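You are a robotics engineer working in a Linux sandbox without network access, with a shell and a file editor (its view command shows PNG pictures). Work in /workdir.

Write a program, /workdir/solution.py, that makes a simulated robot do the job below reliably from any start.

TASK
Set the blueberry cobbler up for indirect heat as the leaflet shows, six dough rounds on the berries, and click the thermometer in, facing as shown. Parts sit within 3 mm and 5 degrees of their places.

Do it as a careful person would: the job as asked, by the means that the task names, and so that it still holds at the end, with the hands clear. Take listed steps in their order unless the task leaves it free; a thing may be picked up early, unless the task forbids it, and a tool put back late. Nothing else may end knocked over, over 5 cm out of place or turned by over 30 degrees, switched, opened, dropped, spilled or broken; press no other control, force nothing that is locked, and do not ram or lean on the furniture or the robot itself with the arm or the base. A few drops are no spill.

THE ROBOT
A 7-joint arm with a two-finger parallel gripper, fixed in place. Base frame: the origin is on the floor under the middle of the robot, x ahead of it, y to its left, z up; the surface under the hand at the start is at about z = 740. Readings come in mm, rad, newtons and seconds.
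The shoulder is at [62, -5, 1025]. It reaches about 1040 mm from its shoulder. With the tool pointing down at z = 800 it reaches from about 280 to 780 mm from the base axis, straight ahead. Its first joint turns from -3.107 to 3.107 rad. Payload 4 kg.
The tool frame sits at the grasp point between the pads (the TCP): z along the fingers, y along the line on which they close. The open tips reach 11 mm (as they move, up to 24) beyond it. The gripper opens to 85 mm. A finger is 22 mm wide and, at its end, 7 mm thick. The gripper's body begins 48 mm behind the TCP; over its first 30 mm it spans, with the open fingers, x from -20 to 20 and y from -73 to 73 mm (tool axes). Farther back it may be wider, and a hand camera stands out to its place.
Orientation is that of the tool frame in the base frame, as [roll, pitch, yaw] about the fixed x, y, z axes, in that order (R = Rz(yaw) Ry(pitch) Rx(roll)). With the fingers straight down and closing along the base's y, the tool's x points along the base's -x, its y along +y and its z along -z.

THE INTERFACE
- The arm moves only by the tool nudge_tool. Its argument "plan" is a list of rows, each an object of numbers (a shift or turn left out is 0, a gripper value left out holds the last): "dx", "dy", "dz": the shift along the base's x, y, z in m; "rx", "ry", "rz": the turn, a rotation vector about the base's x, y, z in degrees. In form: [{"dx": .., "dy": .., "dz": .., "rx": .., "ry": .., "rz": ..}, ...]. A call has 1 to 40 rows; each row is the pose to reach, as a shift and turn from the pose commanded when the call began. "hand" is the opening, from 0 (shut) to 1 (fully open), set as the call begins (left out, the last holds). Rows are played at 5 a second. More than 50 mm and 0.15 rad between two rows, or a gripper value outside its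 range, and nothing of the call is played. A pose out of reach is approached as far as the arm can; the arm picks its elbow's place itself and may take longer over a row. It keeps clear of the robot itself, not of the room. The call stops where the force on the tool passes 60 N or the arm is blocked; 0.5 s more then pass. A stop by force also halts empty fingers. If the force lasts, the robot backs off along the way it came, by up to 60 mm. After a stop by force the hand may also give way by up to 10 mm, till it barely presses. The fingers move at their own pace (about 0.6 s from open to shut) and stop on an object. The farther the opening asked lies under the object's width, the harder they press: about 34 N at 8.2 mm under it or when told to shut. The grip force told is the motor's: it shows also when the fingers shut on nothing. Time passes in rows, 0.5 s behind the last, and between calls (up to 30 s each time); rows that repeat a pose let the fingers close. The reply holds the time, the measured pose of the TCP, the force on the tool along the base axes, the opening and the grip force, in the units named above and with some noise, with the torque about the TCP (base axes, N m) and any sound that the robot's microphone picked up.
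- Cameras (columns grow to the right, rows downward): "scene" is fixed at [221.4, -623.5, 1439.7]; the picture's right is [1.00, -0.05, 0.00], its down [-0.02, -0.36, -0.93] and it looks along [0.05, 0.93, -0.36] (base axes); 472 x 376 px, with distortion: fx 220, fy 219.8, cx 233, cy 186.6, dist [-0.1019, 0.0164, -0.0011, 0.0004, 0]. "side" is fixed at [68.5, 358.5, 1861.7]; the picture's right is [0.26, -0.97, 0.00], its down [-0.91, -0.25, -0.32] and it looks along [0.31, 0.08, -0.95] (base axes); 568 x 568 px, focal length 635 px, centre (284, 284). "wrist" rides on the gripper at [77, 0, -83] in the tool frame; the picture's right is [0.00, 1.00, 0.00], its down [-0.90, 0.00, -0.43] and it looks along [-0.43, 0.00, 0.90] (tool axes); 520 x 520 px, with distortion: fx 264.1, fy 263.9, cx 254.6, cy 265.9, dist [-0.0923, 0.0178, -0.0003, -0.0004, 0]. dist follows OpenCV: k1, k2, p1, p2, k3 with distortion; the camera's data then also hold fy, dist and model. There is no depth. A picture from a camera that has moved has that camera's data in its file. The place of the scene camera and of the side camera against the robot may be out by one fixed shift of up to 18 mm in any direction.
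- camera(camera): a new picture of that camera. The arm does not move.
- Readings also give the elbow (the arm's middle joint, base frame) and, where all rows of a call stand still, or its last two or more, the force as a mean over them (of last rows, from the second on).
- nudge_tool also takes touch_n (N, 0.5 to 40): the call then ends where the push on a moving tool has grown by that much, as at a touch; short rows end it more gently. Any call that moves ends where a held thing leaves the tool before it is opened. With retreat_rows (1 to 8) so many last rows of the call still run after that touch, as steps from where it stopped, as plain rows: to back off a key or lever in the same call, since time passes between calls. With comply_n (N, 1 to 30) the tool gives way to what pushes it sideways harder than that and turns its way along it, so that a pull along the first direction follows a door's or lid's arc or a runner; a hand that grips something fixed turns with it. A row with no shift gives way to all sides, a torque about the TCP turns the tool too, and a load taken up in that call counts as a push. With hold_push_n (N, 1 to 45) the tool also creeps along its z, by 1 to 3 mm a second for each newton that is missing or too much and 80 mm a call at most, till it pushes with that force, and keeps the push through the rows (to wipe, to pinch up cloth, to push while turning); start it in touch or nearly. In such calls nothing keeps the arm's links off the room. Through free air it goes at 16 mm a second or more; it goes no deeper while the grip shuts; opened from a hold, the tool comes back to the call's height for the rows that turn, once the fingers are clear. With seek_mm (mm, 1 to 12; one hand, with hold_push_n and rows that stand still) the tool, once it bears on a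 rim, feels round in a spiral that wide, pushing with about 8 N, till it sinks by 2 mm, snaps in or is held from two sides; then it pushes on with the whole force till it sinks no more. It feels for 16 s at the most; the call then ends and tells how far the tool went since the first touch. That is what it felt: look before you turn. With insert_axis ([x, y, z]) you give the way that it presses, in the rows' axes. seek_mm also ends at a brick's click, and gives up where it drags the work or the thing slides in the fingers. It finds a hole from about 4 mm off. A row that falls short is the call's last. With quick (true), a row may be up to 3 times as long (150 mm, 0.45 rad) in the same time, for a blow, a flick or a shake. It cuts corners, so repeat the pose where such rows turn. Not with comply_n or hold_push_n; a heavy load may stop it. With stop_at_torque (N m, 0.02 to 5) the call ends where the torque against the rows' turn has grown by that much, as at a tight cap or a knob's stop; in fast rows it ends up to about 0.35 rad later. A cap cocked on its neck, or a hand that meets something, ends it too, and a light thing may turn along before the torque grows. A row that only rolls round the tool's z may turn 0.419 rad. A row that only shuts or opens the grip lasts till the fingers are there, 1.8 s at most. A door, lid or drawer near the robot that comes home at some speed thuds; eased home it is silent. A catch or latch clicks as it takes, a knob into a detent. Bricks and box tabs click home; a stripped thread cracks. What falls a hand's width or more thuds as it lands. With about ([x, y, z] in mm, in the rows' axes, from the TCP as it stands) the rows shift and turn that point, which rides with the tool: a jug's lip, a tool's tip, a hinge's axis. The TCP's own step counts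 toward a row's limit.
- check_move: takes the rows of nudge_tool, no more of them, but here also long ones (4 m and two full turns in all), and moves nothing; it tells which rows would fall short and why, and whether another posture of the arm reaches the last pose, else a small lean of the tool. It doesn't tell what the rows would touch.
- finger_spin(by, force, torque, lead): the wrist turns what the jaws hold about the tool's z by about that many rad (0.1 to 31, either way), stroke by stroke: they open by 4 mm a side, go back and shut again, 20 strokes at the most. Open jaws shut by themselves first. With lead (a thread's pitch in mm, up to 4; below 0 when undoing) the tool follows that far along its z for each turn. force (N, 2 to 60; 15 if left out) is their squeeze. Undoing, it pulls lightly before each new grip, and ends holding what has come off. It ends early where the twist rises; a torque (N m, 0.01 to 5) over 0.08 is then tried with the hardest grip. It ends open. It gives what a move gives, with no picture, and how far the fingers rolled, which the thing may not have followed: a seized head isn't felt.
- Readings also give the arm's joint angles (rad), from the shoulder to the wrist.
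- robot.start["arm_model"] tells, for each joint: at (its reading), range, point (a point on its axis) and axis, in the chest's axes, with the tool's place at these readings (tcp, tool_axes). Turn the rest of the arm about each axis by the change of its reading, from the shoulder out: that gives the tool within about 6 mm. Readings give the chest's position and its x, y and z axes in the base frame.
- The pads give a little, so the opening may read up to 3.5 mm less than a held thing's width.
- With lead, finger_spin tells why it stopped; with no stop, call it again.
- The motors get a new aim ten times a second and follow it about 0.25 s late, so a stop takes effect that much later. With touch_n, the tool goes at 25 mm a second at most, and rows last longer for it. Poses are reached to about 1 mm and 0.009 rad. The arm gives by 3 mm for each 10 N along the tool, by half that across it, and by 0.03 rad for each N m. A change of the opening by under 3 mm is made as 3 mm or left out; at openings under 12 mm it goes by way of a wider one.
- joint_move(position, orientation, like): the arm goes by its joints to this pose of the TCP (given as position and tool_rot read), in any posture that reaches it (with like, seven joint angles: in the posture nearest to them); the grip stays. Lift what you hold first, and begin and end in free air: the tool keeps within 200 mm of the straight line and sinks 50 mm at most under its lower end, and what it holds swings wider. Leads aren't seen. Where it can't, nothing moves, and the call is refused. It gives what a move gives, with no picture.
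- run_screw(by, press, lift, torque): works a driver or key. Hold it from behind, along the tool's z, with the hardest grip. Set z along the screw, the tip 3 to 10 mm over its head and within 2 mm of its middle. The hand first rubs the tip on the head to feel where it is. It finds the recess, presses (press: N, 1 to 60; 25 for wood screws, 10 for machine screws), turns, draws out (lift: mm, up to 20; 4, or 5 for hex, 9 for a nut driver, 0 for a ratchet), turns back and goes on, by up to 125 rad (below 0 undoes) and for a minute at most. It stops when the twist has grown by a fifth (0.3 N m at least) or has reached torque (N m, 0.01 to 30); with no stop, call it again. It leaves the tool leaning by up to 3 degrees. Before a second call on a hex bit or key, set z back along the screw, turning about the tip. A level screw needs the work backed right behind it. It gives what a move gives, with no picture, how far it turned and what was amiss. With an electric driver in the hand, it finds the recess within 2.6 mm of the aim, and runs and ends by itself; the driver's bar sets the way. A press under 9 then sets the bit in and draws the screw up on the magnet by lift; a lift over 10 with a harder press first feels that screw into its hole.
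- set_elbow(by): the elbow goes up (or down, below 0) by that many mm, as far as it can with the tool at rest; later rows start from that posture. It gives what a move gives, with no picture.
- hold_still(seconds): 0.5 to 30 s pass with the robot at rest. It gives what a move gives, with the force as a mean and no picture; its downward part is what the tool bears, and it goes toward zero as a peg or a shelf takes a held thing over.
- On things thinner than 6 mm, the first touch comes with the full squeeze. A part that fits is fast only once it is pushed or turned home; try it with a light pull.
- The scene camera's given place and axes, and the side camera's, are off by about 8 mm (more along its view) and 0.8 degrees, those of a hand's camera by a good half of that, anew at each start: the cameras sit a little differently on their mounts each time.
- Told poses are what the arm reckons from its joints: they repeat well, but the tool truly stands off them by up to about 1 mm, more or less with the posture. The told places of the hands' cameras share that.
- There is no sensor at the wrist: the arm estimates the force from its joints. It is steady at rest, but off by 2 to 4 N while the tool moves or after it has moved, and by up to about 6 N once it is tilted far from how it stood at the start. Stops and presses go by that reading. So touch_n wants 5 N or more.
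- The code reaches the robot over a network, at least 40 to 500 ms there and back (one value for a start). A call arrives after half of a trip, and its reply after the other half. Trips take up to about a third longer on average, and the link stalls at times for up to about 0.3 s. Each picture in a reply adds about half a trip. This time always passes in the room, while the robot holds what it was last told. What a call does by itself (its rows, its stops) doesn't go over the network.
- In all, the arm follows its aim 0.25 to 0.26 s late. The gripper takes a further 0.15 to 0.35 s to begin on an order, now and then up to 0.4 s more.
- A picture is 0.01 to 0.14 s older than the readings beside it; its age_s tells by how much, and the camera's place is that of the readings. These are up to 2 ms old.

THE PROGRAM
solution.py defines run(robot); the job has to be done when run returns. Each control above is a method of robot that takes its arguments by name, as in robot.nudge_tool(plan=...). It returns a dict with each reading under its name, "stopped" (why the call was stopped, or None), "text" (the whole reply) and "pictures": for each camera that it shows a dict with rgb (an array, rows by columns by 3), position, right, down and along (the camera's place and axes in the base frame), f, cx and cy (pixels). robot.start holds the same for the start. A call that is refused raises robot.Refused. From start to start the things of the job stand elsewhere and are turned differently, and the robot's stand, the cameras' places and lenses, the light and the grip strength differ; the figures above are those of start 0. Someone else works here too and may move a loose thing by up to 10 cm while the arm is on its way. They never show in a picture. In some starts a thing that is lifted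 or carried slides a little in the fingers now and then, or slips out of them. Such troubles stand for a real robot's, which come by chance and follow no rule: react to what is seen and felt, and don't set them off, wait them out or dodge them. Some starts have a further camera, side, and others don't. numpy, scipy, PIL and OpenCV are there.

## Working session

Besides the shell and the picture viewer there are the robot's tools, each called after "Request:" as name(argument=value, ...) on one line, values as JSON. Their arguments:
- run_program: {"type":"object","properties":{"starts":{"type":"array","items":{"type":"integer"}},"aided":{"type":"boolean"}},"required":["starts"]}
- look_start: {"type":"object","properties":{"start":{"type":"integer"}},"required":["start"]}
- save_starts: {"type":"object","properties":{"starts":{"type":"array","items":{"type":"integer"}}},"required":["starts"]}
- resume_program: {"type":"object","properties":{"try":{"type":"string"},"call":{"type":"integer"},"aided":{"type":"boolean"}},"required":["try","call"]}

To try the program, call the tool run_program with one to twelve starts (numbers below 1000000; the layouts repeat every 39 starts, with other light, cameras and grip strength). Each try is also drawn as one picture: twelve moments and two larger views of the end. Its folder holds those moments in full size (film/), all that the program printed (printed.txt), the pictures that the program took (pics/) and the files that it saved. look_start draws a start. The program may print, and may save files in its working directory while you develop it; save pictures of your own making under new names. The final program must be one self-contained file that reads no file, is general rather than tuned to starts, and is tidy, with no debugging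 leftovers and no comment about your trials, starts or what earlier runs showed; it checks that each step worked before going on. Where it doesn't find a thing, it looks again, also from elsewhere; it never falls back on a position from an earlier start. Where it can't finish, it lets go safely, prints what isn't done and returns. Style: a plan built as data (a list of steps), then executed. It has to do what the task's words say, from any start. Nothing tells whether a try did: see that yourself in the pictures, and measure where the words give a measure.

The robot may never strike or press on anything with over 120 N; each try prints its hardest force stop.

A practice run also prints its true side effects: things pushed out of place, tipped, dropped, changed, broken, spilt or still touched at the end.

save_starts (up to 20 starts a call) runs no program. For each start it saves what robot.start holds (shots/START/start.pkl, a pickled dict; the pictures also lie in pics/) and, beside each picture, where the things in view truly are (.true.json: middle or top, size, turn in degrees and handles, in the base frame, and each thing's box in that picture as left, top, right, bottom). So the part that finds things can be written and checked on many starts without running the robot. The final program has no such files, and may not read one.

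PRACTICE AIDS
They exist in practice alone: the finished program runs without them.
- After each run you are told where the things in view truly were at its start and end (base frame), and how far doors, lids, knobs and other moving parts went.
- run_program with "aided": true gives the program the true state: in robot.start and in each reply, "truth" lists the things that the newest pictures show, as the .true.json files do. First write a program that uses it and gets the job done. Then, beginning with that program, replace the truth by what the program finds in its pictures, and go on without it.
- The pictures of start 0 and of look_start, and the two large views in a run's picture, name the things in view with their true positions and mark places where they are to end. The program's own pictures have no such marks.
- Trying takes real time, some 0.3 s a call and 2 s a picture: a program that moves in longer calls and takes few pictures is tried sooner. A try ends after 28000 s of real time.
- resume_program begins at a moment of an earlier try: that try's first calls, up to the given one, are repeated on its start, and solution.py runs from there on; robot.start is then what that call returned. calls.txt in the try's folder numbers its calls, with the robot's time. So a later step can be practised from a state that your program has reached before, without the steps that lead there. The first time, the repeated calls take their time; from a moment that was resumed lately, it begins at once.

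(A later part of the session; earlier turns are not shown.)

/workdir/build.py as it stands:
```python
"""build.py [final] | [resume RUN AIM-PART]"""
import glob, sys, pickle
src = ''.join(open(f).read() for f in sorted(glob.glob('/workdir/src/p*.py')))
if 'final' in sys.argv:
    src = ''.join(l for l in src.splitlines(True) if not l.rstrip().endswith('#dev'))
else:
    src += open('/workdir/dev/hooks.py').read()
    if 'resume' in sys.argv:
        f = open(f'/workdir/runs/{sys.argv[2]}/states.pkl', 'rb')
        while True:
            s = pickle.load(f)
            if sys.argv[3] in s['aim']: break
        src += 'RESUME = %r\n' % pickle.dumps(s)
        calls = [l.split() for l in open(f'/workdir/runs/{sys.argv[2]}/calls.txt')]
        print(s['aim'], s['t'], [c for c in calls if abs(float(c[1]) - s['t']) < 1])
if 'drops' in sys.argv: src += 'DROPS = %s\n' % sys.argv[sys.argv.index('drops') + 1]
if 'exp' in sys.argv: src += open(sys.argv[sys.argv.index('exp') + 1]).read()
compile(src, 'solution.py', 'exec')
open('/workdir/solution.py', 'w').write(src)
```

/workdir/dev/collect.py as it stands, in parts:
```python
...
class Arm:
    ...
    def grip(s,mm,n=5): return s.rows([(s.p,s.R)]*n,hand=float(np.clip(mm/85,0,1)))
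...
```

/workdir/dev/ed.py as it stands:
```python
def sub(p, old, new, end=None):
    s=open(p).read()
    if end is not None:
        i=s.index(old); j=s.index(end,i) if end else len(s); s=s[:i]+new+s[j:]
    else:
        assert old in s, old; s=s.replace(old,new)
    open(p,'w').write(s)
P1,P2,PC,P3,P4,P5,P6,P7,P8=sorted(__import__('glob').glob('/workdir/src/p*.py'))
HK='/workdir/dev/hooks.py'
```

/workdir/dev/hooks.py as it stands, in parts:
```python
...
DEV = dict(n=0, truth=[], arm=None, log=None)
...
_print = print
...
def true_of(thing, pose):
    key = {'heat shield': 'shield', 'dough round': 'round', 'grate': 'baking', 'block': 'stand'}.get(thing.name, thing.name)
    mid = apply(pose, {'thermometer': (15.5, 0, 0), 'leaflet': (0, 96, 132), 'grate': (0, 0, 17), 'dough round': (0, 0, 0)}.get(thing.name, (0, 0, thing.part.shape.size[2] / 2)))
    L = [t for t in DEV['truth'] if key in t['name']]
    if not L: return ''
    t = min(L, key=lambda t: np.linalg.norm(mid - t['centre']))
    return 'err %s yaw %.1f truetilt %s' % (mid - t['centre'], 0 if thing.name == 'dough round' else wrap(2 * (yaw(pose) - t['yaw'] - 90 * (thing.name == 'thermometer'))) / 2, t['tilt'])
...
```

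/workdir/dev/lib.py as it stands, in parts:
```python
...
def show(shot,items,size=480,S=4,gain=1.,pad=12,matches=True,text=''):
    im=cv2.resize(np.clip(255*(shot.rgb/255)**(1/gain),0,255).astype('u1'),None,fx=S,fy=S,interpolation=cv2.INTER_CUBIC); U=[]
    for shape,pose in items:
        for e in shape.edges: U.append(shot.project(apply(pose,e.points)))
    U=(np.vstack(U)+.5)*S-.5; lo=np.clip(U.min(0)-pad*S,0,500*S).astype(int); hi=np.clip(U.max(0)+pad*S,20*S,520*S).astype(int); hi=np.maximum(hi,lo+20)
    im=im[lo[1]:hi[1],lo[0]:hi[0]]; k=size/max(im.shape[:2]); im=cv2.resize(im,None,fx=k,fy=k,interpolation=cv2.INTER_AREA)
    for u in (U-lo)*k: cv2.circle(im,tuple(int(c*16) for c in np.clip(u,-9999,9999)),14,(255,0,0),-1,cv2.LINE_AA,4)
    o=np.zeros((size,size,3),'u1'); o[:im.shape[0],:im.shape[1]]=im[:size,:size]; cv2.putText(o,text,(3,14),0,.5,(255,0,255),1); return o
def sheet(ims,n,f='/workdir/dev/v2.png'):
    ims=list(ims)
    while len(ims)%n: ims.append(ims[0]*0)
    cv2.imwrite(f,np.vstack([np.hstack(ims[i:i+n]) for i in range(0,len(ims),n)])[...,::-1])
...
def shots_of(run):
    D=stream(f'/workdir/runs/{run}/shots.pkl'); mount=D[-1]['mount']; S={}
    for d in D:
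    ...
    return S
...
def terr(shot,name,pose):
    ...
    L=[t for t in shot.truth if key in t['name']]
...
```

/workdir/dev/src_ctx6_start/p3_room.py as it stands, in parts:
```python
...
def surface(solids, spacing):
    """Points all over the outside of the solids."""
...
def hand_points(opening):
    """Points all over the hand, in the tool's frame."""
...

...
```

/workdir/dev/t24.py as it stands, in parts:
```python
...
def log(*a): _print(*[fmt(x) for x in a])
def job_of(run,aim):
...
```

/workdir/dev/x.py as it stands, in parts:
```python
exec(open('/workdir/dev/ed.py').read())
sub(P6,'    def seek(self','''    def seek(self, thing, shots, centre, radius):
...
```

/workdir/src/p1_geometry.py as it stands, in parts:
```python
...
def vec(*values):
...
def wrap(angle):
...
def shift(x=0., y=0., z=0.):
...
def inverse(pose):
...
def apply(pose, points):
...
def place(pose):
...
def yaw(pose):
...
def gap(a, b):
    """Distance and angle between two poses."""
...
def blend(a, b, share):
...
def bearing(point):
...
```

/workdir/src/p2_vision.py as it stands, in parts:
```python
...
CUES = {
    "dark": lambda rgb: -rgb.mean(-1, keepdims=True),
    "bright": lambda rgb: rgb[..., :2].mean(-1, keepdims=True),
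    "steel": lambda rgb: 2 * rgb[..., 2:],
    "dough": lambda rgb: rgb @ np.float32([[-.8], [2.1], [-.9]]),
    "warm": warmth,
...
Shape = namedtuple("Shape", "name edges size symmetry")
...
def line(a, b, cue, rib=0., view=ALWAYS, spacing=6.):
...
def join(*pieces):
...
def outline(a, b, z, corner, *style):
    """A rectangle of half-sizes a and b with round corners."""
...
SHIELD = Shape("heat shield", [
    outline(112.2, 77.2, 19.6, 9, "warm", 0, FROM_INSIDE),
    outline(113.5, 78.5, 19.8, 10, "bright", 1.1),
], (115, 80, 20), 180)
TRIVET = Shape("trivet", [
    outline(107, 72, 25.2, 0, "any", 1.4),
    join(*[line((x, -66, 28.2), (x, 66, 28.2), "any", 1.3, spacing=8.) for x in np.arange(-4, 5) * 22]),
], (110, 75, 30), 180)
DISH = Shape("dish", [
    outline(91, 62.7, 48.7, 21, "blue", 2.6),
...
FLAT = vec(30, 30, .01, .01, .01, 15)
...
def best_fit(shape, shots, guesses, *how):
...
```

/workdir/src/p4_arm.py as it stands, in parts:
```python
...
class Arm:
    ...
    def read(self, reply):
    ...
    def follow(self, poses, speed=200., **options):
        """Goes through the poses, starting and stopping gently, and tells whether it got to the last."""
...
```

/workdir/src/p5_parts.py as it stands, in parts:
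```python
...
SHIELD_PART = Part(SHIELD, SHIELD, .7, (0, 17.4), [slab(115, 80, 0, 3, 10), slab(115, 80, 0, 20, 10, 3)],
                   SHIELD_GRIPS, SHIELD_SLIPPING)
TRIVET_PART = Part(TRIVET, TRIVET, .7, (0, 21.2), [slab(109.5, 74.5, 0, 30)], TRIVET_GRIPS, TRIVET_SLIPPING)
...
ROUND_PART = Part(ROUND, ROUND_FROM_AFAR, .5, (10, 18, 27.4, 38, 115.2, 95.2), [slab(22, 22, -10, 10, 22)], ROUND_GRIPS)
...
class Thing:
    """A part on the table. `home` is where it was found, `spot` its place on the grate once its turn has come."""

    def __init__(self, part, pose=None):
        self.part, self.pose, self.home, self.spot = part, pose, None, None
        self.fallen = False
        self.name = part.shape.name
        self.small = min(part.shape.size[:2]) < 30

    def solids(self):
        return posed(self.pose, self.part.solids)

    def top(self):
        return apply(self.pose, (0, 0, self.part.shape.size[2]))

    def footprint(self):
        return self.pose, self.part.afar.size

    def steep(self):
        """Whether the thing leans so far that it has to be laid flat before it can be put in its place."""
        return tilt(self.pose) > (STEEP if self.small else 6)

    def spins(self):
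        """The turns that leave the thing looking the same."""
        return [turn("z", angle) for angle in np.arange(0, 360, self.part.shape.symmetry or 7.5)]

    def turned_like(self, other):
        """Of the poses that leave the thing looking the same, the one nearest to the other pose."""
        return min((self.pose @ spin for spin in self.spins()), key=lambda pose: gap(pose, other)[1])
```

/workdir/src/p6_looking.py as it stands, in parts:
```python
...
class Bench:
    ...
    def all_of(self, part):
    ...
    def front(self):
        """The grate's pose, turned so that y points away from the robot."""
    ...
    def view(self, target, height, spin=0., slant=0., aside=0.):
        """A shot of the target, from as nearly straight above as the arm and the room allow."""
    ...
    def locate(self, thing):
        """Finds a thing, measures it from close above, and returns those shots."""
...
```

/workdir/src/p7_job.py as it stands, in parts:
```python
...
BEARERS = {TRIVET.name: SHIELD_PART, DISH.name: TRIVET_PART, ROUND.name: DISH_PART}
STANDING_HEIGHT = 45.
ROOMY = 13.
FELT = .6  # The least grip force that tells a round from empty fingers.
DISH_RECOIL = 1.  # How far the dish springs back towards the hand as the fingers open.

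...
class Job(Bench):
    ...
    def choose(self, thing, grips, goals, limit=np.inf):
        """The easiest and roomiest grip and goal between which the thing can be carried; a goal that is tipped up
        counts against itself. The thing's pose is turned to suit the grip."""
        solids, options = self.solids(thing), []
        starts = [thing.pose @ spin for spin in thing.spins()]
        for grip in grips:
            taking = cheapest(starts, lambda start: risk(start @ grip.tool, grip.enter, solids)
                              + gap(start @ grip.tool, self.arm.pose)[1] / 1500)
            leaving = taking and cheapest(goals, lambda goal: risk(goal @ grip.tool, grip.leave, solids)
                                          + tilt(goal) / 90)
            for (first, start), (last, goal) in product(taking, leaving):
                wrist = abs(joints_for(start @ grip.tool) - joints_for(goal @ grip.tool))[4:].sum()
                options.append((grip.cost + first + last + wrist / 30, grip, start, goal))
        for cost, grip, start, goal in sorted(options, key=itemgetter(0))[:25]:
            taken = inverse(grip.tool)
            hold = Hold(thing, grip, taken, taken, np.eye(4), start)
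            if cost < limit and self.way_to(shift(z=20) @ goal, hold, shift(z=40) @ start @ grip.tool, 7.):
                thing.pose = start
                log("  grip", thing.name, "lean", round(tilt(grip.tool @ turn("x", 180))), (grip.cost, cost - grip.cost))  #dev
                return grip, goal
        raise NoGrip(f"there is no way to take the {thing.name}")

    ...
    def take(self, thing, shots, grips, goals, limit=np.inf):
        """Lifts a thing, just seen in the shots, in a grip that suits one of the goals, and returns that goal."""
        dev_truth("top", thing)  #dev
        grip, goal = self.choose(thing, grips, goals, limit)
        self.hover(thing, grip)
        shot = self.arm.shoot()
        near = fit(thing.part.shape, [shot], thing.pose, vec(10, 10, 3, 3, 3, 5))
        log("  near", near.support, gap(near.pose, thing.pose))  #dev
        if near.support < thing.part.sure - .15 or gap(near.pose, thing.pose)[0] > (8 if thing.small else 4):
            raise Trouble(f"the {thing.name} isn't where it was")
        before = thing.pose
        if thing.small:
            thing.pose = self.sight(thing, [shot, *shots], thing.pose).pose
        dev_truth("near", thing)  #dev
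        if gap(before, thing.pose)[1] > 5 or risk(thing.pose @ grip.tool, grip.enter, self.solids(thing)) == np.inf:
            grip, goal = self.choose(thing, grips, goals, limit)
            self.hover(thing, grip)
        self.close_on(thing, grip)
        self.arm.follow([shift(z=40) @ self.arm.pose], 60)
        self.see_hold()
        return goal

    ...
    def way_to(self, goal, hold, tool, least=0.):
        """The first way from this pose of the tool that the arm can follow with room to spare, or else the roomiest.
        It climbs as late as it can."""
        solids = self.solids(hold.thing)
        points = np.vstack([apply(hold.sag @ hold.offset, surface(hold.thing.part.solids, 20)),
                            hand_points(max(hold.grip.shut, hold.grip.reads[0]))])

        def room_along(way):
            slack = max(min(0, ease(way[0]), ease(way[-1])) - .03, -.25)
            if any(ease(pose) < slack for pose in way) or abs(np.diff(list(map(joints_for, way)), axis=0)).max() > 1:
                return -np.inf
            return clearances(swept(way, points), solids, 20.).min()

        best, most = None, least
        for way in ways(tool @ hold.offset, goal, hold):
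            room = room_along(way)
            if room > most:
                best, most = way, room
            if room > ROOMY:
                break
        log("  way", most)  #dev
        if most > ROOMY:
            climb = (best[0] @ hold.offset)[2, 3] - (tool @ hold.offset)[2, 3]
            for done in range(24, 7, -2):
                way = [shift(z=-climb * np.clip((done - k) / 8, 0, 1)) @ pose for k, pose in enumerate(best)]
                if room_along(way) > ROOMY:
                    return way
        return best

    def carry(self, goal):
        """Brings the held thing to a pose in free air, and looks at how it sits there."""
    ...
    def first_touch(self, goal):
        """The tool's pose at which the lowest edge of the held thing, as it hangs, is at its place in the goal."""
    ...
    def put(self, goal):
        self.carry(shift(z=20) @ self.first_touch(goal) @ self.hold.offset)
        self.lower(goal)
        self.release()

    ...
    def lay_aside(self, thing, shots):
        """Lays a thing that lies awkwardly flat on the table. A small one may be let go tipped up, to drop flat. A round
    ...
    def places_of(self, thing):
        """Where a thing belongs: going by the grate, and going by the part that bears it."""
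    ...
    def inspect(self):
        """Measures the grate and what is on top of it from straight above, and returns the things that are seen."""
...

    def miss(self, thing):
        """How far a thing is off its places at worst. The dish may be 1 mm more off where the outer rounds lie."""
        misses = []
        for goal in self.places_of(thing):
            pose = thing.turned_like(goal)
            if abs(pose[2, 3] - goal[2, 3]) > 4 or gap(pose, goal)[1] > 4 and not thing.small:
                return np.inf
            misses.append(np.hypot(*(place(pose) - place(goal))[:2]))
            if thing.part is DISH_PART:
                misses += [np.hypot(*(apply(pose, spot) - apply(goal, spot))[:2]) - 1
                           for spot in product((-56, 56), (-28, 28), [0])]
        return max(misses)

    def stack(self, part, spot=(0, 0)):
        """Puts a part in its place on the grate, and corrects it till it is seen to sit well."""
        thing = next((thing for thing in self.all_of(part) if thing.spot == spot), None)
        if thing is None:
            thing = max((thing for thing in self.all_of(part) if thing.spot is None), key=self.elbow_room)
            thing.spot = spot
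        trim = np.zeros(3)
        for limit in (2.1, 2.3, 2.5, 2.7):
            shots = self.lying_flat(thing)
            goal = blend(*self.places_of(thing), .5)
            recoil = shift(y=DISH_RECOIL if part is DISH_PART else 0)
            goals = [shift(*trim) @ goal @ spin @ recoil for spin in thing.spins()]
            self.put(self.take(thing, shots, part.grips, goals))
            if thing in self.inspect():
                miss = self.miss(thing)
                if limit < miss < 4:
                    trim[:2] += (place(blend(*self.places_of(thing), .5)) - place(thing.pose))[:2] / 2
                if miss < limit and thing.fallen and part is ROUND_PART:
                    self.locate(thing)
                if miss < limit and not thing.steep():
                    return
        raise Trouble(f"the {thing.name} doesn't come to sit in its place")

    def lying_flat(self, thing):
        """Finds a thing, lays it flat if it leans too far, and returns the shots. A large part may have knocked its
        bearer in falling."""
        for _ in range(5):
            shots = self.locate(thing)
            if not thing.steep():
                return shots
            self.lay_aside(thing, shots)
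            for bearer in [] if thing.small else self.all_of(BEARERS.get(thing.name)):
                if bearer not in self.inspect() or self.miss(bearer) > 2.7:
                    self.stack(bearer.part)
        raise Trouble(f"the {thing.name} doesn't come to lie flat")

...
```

```bash
cd /workdir && cat > dev/t72.py <<'EOF'
"""shield under the trivet from the inspect shot"""
import sys,re; A=sys.argv[1:]
exec(open('/workdir/dev/lib.py').read()); exec(open('/workdir/dev/t24.py').read().split("if __name__")[0])
R=np.random.default_rng(0); ims=[]; E=[]
for d in sorted(glob.glob('/workdir/runs/'+A[0]+'*')):
    run=d.split('/')[-1]
    try: j=job_of(run,'dish on'); n=int(re.findall(r'#(\d+) sits trivet',open(d+'/log.txt').read())[0]); s=shots_of(run)[n]
    except Exception: continue
    sh,=j.all_of(SHIELD_PART); out=[]
    for k in range(4):
        g=sh.pose@shift(*R.uniform(-5,5,2)*(k>0))
        f=best_fit(SHIELD,[s],[g@shift(x,y) for x in (-4,0,4) for y in (-4,0,4)],FLAT,3.)
        out.append('%.2f %s'%(f.support,(place(f.pose)-place(sh.pose))[:2].round(1))); E.append((place(f.pose)-place(sh.pose))[:2])
    _print(run,n,*out,terr(s,'heat shield',f.pose))
_print(np.mean(E,0),np.std(E,0),abs(np.array(E)).max(0))
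EOF
python3 dev/t72.py '0[34][0-9]' | tail -50 | cut -c1-150
```

```text
031_start11 19 0.57 [-4.5 -3.6] 0.48 [4.1 5.5] 0.57 [-4.4 -3.6] 0.57 [-4.5 -3.6] [-4.9 -3.4  0.5  0.1  0.   0. ]
031_start12 19 0.64 [-4.3 -4.3] 0.55 [4.7 3.6] 0.56 [4.7 3.6] 0.63 [ 4.1 -4.7] [ 4.4 -5.1 -0.3  0.   0.   0. ]
031_start13 25 0.75 [-4.2  4.1] 0.75 [-4.2  4.1] 0.71 [-4.4  0.4] 0.75 [-4.2  4.1] [-4.4  3.9  0.2  0.4  0.   0. ]
031_start5 19 0.68 [-4.3  3.6] 0.69 [-4.3  3.7] 0.69 [-4.3  3.7] 0.69 [-4.3  3.7] [-4.3  3.6  1.4 -0.4  0.   0. ]
031_start9 20 0.66 [-4.  -4.8] 0.66 [ 4.4 -3.8] 0.65 [ 4.7 -3.8] 0.65 [-4.  -4.8] [-4.1 -4.1  0.1  1.   0.   0. ]
033_start10 19 0.61 [-4.3  3.6] 0.62 [-4.3  3.6] 0.62 [-4.3  3.6] 0.62 [-4.3  3.6] [-3.4  3.5  0.   0.2  0.   0. ]
033_start13 25 0.65 [-4.2  0.3] 0.63 [-4.2  0.7] 0.51 [ 3.7 -0. ] 0.65 [-4.2  0.3] [-4.2  0.5  0.5  0.5  0.   0. ]
033_start14 22 0.60 [4.6 4. ] 0.46 [-4.7 -4. ] 0.51 [ 3.7 -4.4] 0.57 [-4.2  4.5] [-5.1  6.4 -0.3 -0.3  0.   0. ]
033_start4 22 0.64 [-5.  -3.8] 0.60 [3.8 3.8] 0.63 [-5.  -3.7] 0.61 [3.8 3.7] [ 3.3  2.8 -0.3 -0.1  0.   0. ]
033_start6 21 0.67 [-0.2 -5.4] 0.67 [-0.2 -5.4] 0.64 [-6.1  0.5] 0.63 [5.3 0.1] [ 5.  -0.3  0.1 -0.1  0.   0. ]
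033_start7 29 0.67 [-4.8  4. ] 0.60 [-4.8  0.4] 0.60 [-4.8  0.4] 0.61 [-4.8  0.3] [-6.2  0.7  0.2 -0.2  0.   0. ]
033_start8 22 0.61 [-3.4  4.6] 0.61 [-3.4  4.6] 0.59 [ -3.7 -10. ] 0.61 [-3.4  4.6] [-4.8  3.7 -0.5 -0.5  0.2  0. ]
033_start9 20 0.73 [-3.6 -4.5] 0.68 [ 1.1 -4.1] 0.73 [-3.6 -4.5] 0.69 [ 1.1 -4.1] [-0.  -3.4  0.1  0.6  0.   0. ]
036_start16 19 0.60 [0.1 6.1] 0.52 [5.8 0.2] 0.52 [5.8 0.2] 0.61 [0.  6.1] [-0.3  5.  -1.7 -0.7  0.2  0. ]
036_start17 24 0.63 [5.  3.7] 0.62 [5.  3.7] 0.59 [4.4 0.1] 0.59 [4.5 0.1] [5.2 0.2 0.1 0.3 0.  0. ]
036_start18 34 0.63 [3.8 4.3] 0.63 [3.8 4.3] 0.63 [3.8 4.3] 0.63 [3.8 4.3] [ 2.6  3.   0.7 -0.2  0.   0. ]
036_start21 19 0.57 [0.2 5.3] 0.58 [0.2 5.3] 0.58 [0.3 5.4] 0.57 [0.2 5.2] [-0.1  5.8  0.1 -0.1  0.   0. ]
036_start22 19 0.68 [-0.8 -4.5] 0.57 [-1.   3.7] 0.68 [-0.8 -4.5] 0.57 [-1.1  3.7] [-0.8  2.8  0.2 -0.3  0.   0. ]
036_start23 34 0.60 [-0.9  3.8] 0.60 [-0.3 -9.6] 0.60 [-0.9  3.8] 0.59 [-0.4 -9.6] [-1.8 -9.7  0.2  0.5  0.   0. ]
036_start24 25 0.48 [ 0.2 -0.3] 0.52 [0.8 0.2] 0.48 [ 0.2 -0.2] 0.50 [ 0.3 -0.2] [-0.8  0.8 -0.2  0.9  0.   0. ]
038_start25 19 0.60 [-4.7  4.2] 0.51 [-4.6 -4.2] 0.61 [-4.6  4. ] 0.52 [ 3.5 -4.1] [ 3.1 -2.9  0.5  0.2  0.   0. ]
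038_start26 19 0.68 [-4.1 -3.1] 0.66 [-4.  -0.2] 0.67 [-4.1 -3. ] 0.57 [ 3.8 -0.2] [ 3.3 -0.4  0.2 -0.   0.   0. ]
038_start27 19 0.58 [-0.1  4.2] 0.58 [-0.1  4.2] 0.56 [6.4 4.2] 0.56 [-0.1 -3.5] [ 0.8 -3.8  0.4 -0.1  0.   0. ]
038_start28 25 0.72 [-4.   3.6] 0.72 [-4.   3.6] 0.71 [-3.9  3.6] 0.71 [-3.9  3.6] [-3.1  4.4 -0.3  0.4  0.   0. ]
038_start29 19 0.67 [ 3.8 -4.5] 0.68 [-4.7 -4.6] 0.59 [3.6 3.9] 0.68 [ 3.8 -4.7] [ 3.7 -4.9  0.1  0.   0.   0. ]
038_start30 19 0.68 [-4.8  3.9] 0.54 [-4.7 -5.4] 0.68 [-4.8  3.9] 0.47 [ 4.  -5.1] [ 4.1 -5.  -0.2 -0.1  0.   0. ]
038_start31 22 0.68 [-4.3  3.2] 0.68 [-4.3  3.2] 0.68 [-4.3  3.3] 0.68 [-4.4  3.2] [-4.5  3.8  0.9  0.2  0.   0. ]
038_start33 19 0.63 [-3.6 -4.5] 0.59 [-4.   3.9] 0.47 [3.8 4.3] 0.47 [-0.1 -4.3] [ 0.1 -5.4  0.7  0.2  0.   0. ]
039_start15 36 0.69 [3.7 4.4] 0.69 [3.7 4.4] 0.69 [3.7 4.4] 0.68 [3.7 4.4] [3.3 5.5 0.6 0.4 0.  0. ]
039_start19 33 0.70 [ 3.  -4.2] 0.63 [3.5 3.7] 0.70 [ 2.9 -4.2] 0.70 [ 3.  -4.3] [ 1.7 -3.6 -0.1 -0.2  0.   0. ]
039_start23 44 0.70 [-4.2 -3.9] 0.66 [-4.2 -3.4] 0.65 [-4.5  3.4] 0.70 [-4.2 -3.9] [-5.7 -3.6  0.2 -0.5  0.   0. ]
039_start32 30 0.61 [4.1 4.6] 0.62 [4.  4.5] 0.61 [4.1 4.6] 0.61 [4.1 4.6] [ 3.4  3.8  0.9 -0.   0.   0. ]
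040_start23 60 0.69 [-3.2 -4.7] 0.69 [-3.2 -4.6] 0.60 [-3.5  3.4] 0.58 [-0.3  1.6] [-1.9  1.6  0.2  0.3  0.   0. ]
040_start25 38 0.62 [-4.3  3.4] 0.61 [4.3 3.5] 0.61 [-3.6  3.4] 0.48 [-3.7  0.1] [-5.   1.2  0.6  0.3  0.   0. ]
040_start27 44 0.69 [-0.4  4.6] 0.69 [-0.4  4.6] 0.69 [-0.4  4.6] 0.69 [-0.4  4.6] [0.  4.2 0.2 0.3 0.  0. ]
040_start32 29 0.61 [3.8 4.3] 0.61 [3.8 4.3] 0.61 [3.8 4.3] 0.61 [3.7 4.3] [2.6 4.  0.4 0.3 0.  0. ]
043_start27 19 0.67 [-3.3 -4.3] 0.67 [-0.2 -4.3] 0.67 [-3.3 -4.3] 0.67 [-3.3 -4.3] [-3.2 -4.5  0.5  0.3  0.   0. ]
043_start32 22 0.59 [-4.3 -3.8] 0.53 [3.4 5.2] 0.57 [ 3.7 -3.4] 0.56 [-4.7 -3.8] [-5.8 -3.7  0.6  0.3  0.   0. ]
043_start37 20 0.62 [-4.4  4.2] 0.61 [3.8 4.4] 0.61 [3.8 4.4] 0.57 [-4.   4.2] [-3.9  4.2 -0.1 -0.2  0.   0. ]
043_start38 19 0.63 [3.8 3.8] 0.64 [3.8 3.8] 0.63 [3.8 3.8] 0.59 [ 0.2 -3.8] [ 0.6 -3.7 -1.5  0.1  0.   0. ]
043_start57 19 0.62 [-3.7  4.2] 0.44 [5.4 4.6] 0.62 [-3.7  4.2] 0.64 [-3.4 -4.8] [-3.6 -5.7  0.3  0.1  0.   0. ]
043_start58 19 0.62 [ 0.1 -4.4] 0.54 [0.4 1.6] 0.63 [ 0.1 -4.4] 0.62 [ 0.1 -4.4] [-0.2 -5.4  0.3  0.4  0.   0. ]
043_start62 19 0.67 [-4.   3.9] 0.67 [-3.9  3.4] 0.67 [-3.7 -4.7] 0.68 [-4.   3.8] [-3.7  2.9 -0.1 -0.1  0.   0. ]
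043_start64 19 0.62 [4.4 3.4] 0.62 [4.4 3.4] 0.53 [ 4.4 -4.6] 0.59 [-10.    3.4] [-10.5   3.9  -0.6   0.1   0.1   0. ]
[-0.6  0.8] [3.7 4. ] [10. 10.]
```

```bash
cd /workdir && cat > dev/t72.py <<'EOF'
"""shield under the trivet from the inspect shot"""
import sys,re; A=sys.argv[1:]
exec(open('/workdir/dev/lib.py').read()); exec(open('/workdir/dev/t24.py').read().split("if __name__")[0])
R=np.random.default_rng(0); ims=[]
CUES['copper']=lambda rgb: 2*(rgb[...,:1]-rgb[...,2:])
V={'cu115':[outline(115,80,19.6,11,'copper')],'curib':[outline(113.5,78.5,19.8,10,'copper',1.3)],'warm115':[outline(115,80,19.6,11,'warm')],
   'both':[outline(115,80,19.6,11,'copper'),outline(115,80,19.6,11,'warm')],
   'cu+br':[outline(115,80,19.6,11,'copper'),outline(113.5, 78.5, 19.8, 10, "bright", 1.1),outline(115,80,19.6,11,'warm')]}
E={k:[] for k in V}
for d in sorted(glob.glob('/workdir/runs/'+A[0]+'*')):
    run=d.split('/')[-1]
    try: j=job_of(run,'dish on'); n=int(re.findall(r'#(\d+) sits trivet',open(d+'/log.txt').read())[0]); s=shots_of(run)[n]
    except Exception: continue
    sh,=j.all_of(SHIELD_PART); out=[]
    for k,e in V.items():
        g=sh.pose@shift(*R.uniform(-4,4,2))
        f=best_fit(SHIELD._replace(edges=e),[s],[g@shift(x,y) for x in (-4,0,4) for y in (-4,0,4)],FLAT,3.)
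        E[k].append([*(place(f.pose)-place(sh.pose))[:2],f.support])
    if len(ims)<6: ims.append(show(s,[(SHIELD._replace(edges=[outline(125,90,19,0,'any')]),sh.pose)],450,text=run,pad=0))
for k,e in E.items():
    e=np.array(e); _print(k,len(e),np.percentile(np.hypot(e[:,0],e[:,1]),[50,80,90,100]),np.percentile(e[:,2],[0,50]))
sheet(ims,3)
EOF
python3 dev/t72.py '0[34][0-9]' | tail -50 | cut -c1-150
```

```text
cu115 44 [0.4 0.6 0.8 2.4] [0.5 1. ]
curib 44 [0.3 0.5 0.6 1.1] [0.6 1. ]
warm115 44 [1.7 2.4 6.8 7.7] [0.5 0.6]
both 44 [0.6 1.  1.3 2.6] [0.5 0.8]
cu+br 44 [0.5 0.8 1.1 1.8] [0.5 0.7]
```

```bash
cd /workdir && cat > /tmp/e1.py <<'EOF'
exec(open('/workdir/dev/ed.py').read())
sub(P2,'''    "dough": lambda''','''    "copper": lambda rgb: 2 * (rgb[..., :1] - rgb[..., 2:]),
    "dough": lambda''')
sub(P2,'''DISH = Shape("dish", [''','''SHIELD_RIM = SHIELD._replace(edges=[outline(113.5, 78.5, 19.8, 10, "copper", 1.3)])
TRIVET_FRONT = TRIVET._replace(edges=[
    line((-104, -72.3, 25.2), (104, -72.3, 25.2), "steel", 1.6, spacing=4.),
    join(*[line((x, -67, 28.2), (x, -55, 28.2), "steel", 1.6, spacing=2.) for x in np.arange(-4, 5) * 22],
         *[line((x, -68, 25.2), (x, -44, 25.2), "steel", 1.6, spacing=2.) for x in (-107, 107)])])
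DISH = Shape("dish", [''')
sub(P5,'''    """A part on the table. `home` is where it was found, `spot` its place on the grate once its turn has come."""
''','''    """A part on the table. `home` is where it was found, `spot` its place on the grate once its turn has come.
    `droop` is how far its edge may sink unseen while it is carried."""
''')
sub(P5,'''        self.small = min(part.shape.size[:2]) < 30
''','''        self.small = min(part.shape.size[:2]) < 30
        self.droop = 0 if self.small else 20
''')
sub(P7,'''STANDING_HEIGHT = 45.''','''SHOWS_BENEATH = {TRIVET.name: SHIELD_RIM, DISH.name: TRIVET_FRONT}
STANDING_HEIGHT = 45.''')
sub(P7,'''            if cost < limit and self.way_to(shift(z=20) @ goal, hold, shift(z=40) @ start @ grip.tool, 7.):
''','''            lifted, hovering = shift(z=40 + thing.droop) @ start, shift(z=20 + thing.droop) @ goal
            if cost < limit and self.way_to(hovering, hold, lifted @ grip.tool, 7.):
''')
sub(P7,'''        self.arm.follow([shift(z=40) @ self.arm.pose], 60)
''','''        self.arm.follow([shift(z=40 + thing.droop) @ self.arm.pose], 60)
''')
sub(P7,'''        solids = self.solids(hold.thing)
        points = np.vstack([apply(hold.sag @ hold.offset, surface(hold.thing.part.solids, 20)),
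                            hand_points(max(hold.grip.shut, hold.grip.reads[0]))])
''','''        solids, body = self.solids(hold.thing), surface(hold.thing.part.solids, 20)
        body[body[:, 2] < 1, 2] -= hold.thing.droop
        points = np.vstack([apply(hold.sag @ hold.offset, body), hand_points(max(hold.grip.shut, hold.grip.reads[0]))])
''')
sub(P7,'''        self.carry(shift(z=20) @ self.first_touch(goal) @ self.hold.offset)''','''        self.carry(shift(z=20 + self.hold.thing.droop) @ self.first_touch(goal) @ self.hold.offset)''')
sub(P7,'''        if near.support < thing.part.sure - .15 or gap(near.pose, thing.pose)[0] > (8 if thing.small else 4):''',
'''        least = thing.part.sure - (.25 if thing.steep() else .15)
        if near.support < least or gap(near.pose, thing.pose)[0] > (8 if thing.small else 4.5):''')
sub(P7,'''    def miss(self, thing):''','''    def bearer_has_stayed(self, thing):
        """Measures the part beneath a large thing by what shows of it from the front. It may have been dragged."""
        if thing.name not in SHOWS_BENEATH:
            return True
        bearer, = self.all_of(BEARERS[thing.name])
        pose = bearer.turned_like(self.front())
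        edge = apply(pose, (0, -72, 25))
        shot = self.view(edge, 230, wrap(yaw(pose) + 90 - bearing(edge)), 20)
        guesses = [pose @ shift(x, y) for x in range(-12, 13, 4) for y in (-4, 0, 4)]
        seen = best_fit(SHOWS_BENEATH[thing.name], [shot], guesses, FLAT, 3.)
        if seen.support > .6:
            bearer.pose = seen.pose
        log("  #%d beneath" % DEV["n"], bearer.name, seen.support, place(inverse(pose) @ seen.pose)[:2], "miss", self.miss(bearer), true_of(bearer, seen.pose), "before", true_of(bearer, pose))  #dev
        return self.miss(bearer) < 2.8

    def miss(self, thing):''')
sub(P7,'''        for limit in (2.1, 2.3, 2.5, 2.7):
''','''        for limit in vec(2.1, 2.3, 2.5, 2.7) - (TRIVET_DRAG if part is TRIVET_PART else 0):
''')
sub(P7,'''            if thing in self.inspect():
                miss = self.miss(thing)
                if limit < miss < 4:
                    trim[:2] += (place(blend(*self.places_of(thing), .5)) - place(thing.pose))[:2] / 2
                if miss < limit and thing.fallen and part is ROUND_PART:
                    self.locate(thing)
                if miss < limit and not thing.steep():
                    return
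''','''            if thing not in self.inspect():
                continue
            if not self.bearer_has_stayed(thing):
                self.take_off(thing, self.locate(thing))
                continue
            miss = self.miss(thing)
            if limit < miss < 4:
                trim[:2] += (place(blend(*self.places_of(thing), .5)) - place(thing.pose))[:2] / 2
            if miss < limit and thing.fallen and part is ROUND_PART:
                self.locate(thing)
            if miss < limit and not thing.steep():
                return
''')
sub(P7,'''    def lying_flat(self, thing):
        """Finds a thing, lays it flat if it leans too far, and returns the shots. A large part may have knocked its
        bearer in falling."""
''','''    def take_off(self, thing, shots):
        """Lays a thing aside. A large one may have moved its bearer, which is then put right."""
        self.lay_aside(thing, shots)
        for bearer in [] if thing.small else self.all_of(BEARERS.get(thing.name)):
            if bearer not in self.inspect() or self.miss(bearer) > 2.1:
                self.stack(bearer.part)

    def lying_flat(self, thing):
        """Finds a thing, lays it flat if it leans too far, and returns the shots."""
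''')
sub(P7,'''            self.lay_aside(thing, shots)
            for bearer in [] if thing.small else self.all_of(BEARERS.get(thing.name)):
                if bearer not in self.inspect() or self.miss(bearer) > 2.7:
                    self.stack(bearer.part)
        raise''','''            self.take_off(thing, shots)
        raise''')
sub(P7,'''DISH_RECOIL = 1.''','''TRIVET_DRAG = .5  # What the trivet keeps in hand for being dragged as the dish lands.
DISH_RECOIL = 1.''')
EOF
python3 /tmp/e1.py && python3 build.py && cat dev/t25.py | head -40; cat dev/t51.py | head -10
```

```text
import json,sys,os
sys.argv=sys.argv[:]; exec(open('/workdir/dev/t24.py').read().split("if __name__")[0])
def log(*a): LOG.append(a)
LOG=[]
def layout(i):
    T={}
    for f in glob.glob(f'/workdir/shots/{i}/**/*.true.json',recursive=True):
        d=json.load(open(f)); d=d if isinstance(d,list) else d['things']
        for t in d: T[(t['name'],tuple(t['centre']))]=t
    class R: start=pickle.load(open(f'/workdir/shots/{i}/start.pkl','rb'))
    j=Job(R); T=list(T.values()); g=[t for t in T if 'baking' in t['name']][0]
    for key,part in (('baking',GRATE_PART),('leaflet',LEAFLET_PART),('shield',SHIELD_PART),('dish',DISH_PART),('trivet',TRIVET_PART),('round',ROUND_PART),('thermometer',THERMOMETER_PART),('block',BLOCK_PART),('floured',BOARD_PART)):
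        for t in T:
            if key not in t['name'] or np.hypot(*(vec(*t['centre'])-g['centre'])[:2])>620: continue
            c=vec(*t['centre']); P=shift(*c[:2],740)@turn('z',t['yaw'])
            if key=='round': P[2,3]=c[2]
            if key=='thermometer':
                P=shift(*c)@turn('z',t['yaw']+90)@turn('y',90-t.get('tilt',90))@shift(-15.5)
                if t.get('tilt',90)>100 or t.get('tilt',90)<85: P=shift(z=1)@P
            if key=='leaflet':
                if np.hypot(*(c-g['centre'])[:2])>330: continue
                P=P@(turn('z',0) if P[:3,1]@(c-SHOULDER)>0 else turn('z',180))@shift(0,-67,2)
            j.things.append(Thing(part,P)); j.things[-1].home=P
    j.grate=j.things[0]; j.fence_off(); return j
def fake_move(j,thing,grips,goals,limit=np.inf):
    H=[]; j.travel=lambda tool: H.append(np.linalg.norm(apply(tool,place(CAMERA))-thing.top())); j.arm.shoot=lambda: None; j.arm.opening=46
    for aside in ((-60,60) if thing.small else (0,)): j.view(thing.top(),190 if thing.small else 250,aside=aside)
    far=' FAR%.0f'%max(H) if max(H)>(210 if thing.small else 260) else ''
    return fake_move2(j,thing,grips,goals,limit)+far
def fake_move2(j,thing,grips,goals,limit=np.inf):
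    grip,goal=j.choose(thing,grips,goals,limit); c=LOG[-1][-1]; lean=LOG[-1][-2]; n=len(LOG)
    j.arm.pose=shift(z=40)@thing.pose@grip.tool; j.arm.opening=np.mean(grip.reads); o=inverse(grip.tool); j.hold=Hold(thing,grip,o,o,np.eye(4),thing.pose)
    j.way_to(shift(z=20)@goal,j.hold,j.arm.pose); room=LOG[-1][-1]; J=len(LOG)-n-1; lean=str(lean)+('J%d'%LOG[-2][-1] if J else ''); thing.pose=goal; j.arm.pose=goal@grip.tool
    return f'{thing.name[:2]}{lean}:{c[1]:.1f}'+(f' room{room:.0f}' if room<10 else '') if c[1]>1.3 or J or room<10 or thing.part is THERMOMETER_PART else ''
def fake(j,out):
    def take(thing,shots,grips,goals):
        out.append('aside '+fake_move(j,thing,grips,goals)); thing.pose=level(thing.pose); thing.pose[2,3]=j.table+thing.part.levels[0]
    j.take=take; j.put=j.locate=lambda x: None
if __name__=='__main__':
  for i in map(int,sys.argv[1:]) if len(sys.argv)>1 else range(39):
"""planner on randomly disturbed layouts: t51 FIRST LAST"""
import sys,time; A=sys.argv[1:]; sys.argv=sys.argv[:1]
exec(open('/workdir/dev/t25.py').read().split("if __name__=='__main__':")[0])
def disturbed(seed):
    R=np.random.default_rng(seed); j=layout(seed%39); F=j.front()
    if not j.all_of(LEAFLET_PART): j.things.append(Thing(LEAFLET_PART,F@shift(R.uniform(-100,100),R.uniform(126,168),3)@turn('z',R.uniform(-8,8))))
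    if not j.all_of(BLOCK_PART): j.things.append(Thing(BLOCK_PART,F@shift(-255,-215,0)))
    board=(j.all_of(BOARD_PART) or [None])[0]
    for t in j.things:
        if not t.part.grips: continue
```

```bash
cd /workdir && sed -i 's/j.arm.pose=shift(z=40)@thing.pose@grip.tool/j.arm.pose=shift(z=40+thing.droop)@thing.pose@grip.tool/; s/j.way_to(shift(z=20)@goal,j.hold/j.way_to(shift(z=20+thing.droop)@goal,j.hold/' dev/t25.py && sed -n 40,70p dev/t25.py && time python3 dev/t25.py 2>&1 | cut -c1-170
```

```text
  for i in map(int,sys.argv[1:]) if len(sys.argv)>1 else range(39):
    j=layout(i); out=[]; th=(j.all_of(THERMOMETER_PART) or [None])[0]
    fake(j,out)
    if len(j.things)!=14: out.append('n=%d'%len(j.things))
    try:
        if th: j.clear_parts()
        for step in PLAN[2:11]:
            part,spot=(*step.arguments,(0,0))[:2]; L=[t for t in j.all_of(part) if t.spot is None]
            if not L: continue
            t=max(L,key=j.elbow_room); t.spot=spot; out.append(fake_move(j,t,part.grips,[j.places_of(t)[0]@s for s in t.spins()]))
        if th:
            goals=j.standing_goals()
            try: out.append(fake_move(j,th,STANDING_GRIPS,goals,3.5))
            except NoGrip: j.lay_aside(th,None); out.append(fake_move(j,th,STANDING_GRIPS,goals))
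            e,g,ps=j.turn_to_front(th.pose); out.append('face %.2f %.0f gap %.0f'%(e,gap(ps[0],ps[-1])[1],clearances(swept([p@g.tool for p in ps],hand_points(34)),j.solids(th)).min()))
    except Trouble as e: out.append('TROUBLE '+str(e))
    _print(i,' '.join(o for o in out if o),flush=True)
Still running in the background as job /tmp/bash_jobs.1000/775bcefdc5c1 (pid 12611).
```

```bash
sleep 120; cat /tmp/bash_jobs.1000/775bcefdc5c1/stdout | tail -42; cat /tmp/bash_jobs.1000/775bcefdc5c1/stderr; uptime
```

```text
  for i in map(int,sys.argv[1:]) if len(sys.argv)>1 else range(39):
    j=layout(i); out=[]; th=(j.all_of(THERMOMETER_PART) or [None])[0]
    fake(j,out)
    if len(j.things)!=14: out.append('n=%d'%len(j.things))
    try:
        if th: j.clear_parts()
        for step in PLAN[2:11]:
            part,spot=(*step.arguments,(0,0))[:2]; L=[t for t in j.all_of(part) if t.spot is None]
            if not L: continue
            t=max(L,key=j.elbow_room); t.spot=spot; out.append(fake_move(j,t,part.grips,[j.places_of(t)[0]@s for s in t.spins()]))
        if th:
            goals=j.standing_goals()
            try: out.append(fake_move(j,th,STANDING_GRIPS,goals,3.5))
            except NoGrip: j.lay_aside(th,None); out.append(fake_move(j,th,STANDING_GRIPS,goals))
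            e,g,ps=j.turn_to_front(th.pose); out.append('face %.2f %.0f gap %.0f'%(e,gap(ps[0],ps[-1])[1],clearances(swept([p@g.tool for p in ps],hand_points(34)),j.solids(th)).min()))
    except Trouble as e: out.append('TROUBLE '+str(e))
    _print(i,' '.join(o for o in out if o),flush=True)
 05:13:22 up 16:35,  0 users,  load average: 1.14, 1.04, 0.83
```

```bash
cat /tmp/bash_jobs.1000/775bcefdc5c1/stdout | tail -39; cat /tmp/bash_jobs.1000/775bcefdc5c1/stderr
```

```text
0 n=13 th50:1.6 face 0.21 170 gap 21
1 n=13 th50:1.7 face 0.25 100 gap 21
2 n=12 aside th35J29:1.0 th50:1.6 face 0.26 80 gap 21
3 n=13 aside th65:0.8 aside th0:0.3 FAR233 th50:1.5 face 0.22 160 gap 21
4 n=12 th50:1.5 face 0.25 100 gap 21
5 n=13 th50:1.6 face 0.26 90 gap 21
6 n=13 aside th12:0.6 th50:1.6 face 0.26 90 gap 21
7 n=13 th50:1.8 face 0.26 80 gap 21
8 n=13 aside th0:0.4 th50:1.6 face 0.21 170 gap 21
9 n=11 th42:1.5 face 0.25 100 gap 21
10 n=12 aside th0:0.5 th50:1.6 face 0.26 80 gap 21
11 n=12 th42:1.4 face 0.26 90 gap 21
12 aside th24:0.6 th50:1.6 face 0.23 150 gap 21
13 n=11 th42:1.6 face 0.21 170 gap 21
14 n=12 th50:1.5 face 0.26 80 gap 21
15 n=13 th50:1.6 face 0.22 150 gap 21
16 n=12 aside th55:0.8 th50:1.5 face 0.26 90 gap 21
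17 n=13 th42:1.3 face 0.26 80 gap 21
18 n=12 aside th12:0.7 th50:1.6 face 0.21 180 gap 21
19 n=11 th42:1.4 face 0.26 90 gap 21
20 n=13 th50:1.6 face 0.25 100 gap 21
21 n=13 aside th35J21:0.8 th50:1.7 face 0.26 90 gap 21
22 n=13 aside th0:0.4 th50:1.6 face 0.26 80 gap 21
23 n=12 aside th0:0.4 th50:1.6 face 0.26 90 gap 21
24 n=13 aside th0:0.4 th50:1.5 face 0.22 150 gap 21
25 n=13  FAR233 th50:1.7 face 0.26 90 gap 21
26 n=12 aside th45:0.9 th50:1.6 face 0.21 170 gap 21
27 n=11 do35:1.4 FAR233 th50:1.4 face 0.26 90 gap 21
28 n=12 aside th45:1.1 th50:1.6 face 0.26 90 gap 21
29 n=12 aside th12:0.4 th50:1.6 face 0.26 90 gap 21
30 n=11 th42:1.5 face 0.26 80 gap 21
31 n=13 th50:1.7 face 0.26 80 gap 21
32 n=13 aside th12:0.8 th50:1.6 face 0.26 80 gap 21
33 n=13 aside th0:0.6 th50:1.6 face 0.22 160 gap 21
34 n=13 aside th35:2.4 th50:1.6 face 0.26 90 gap 21
35 n=13 aside th0:0.4 th56:2.1 face 0.09 10 gap 17
36 aside th45J42:1.2 th50:1.5 face 0.21 170 gap 21
37 n=12  FAR233 th50:1.5 face 0.21 170 gap 21
38 n=11 aside th0:0.3 th50:1.5 face 0.22 160 gap 21

real	13m29.683s
user	12m2.806s
sys	0m1.214s
```

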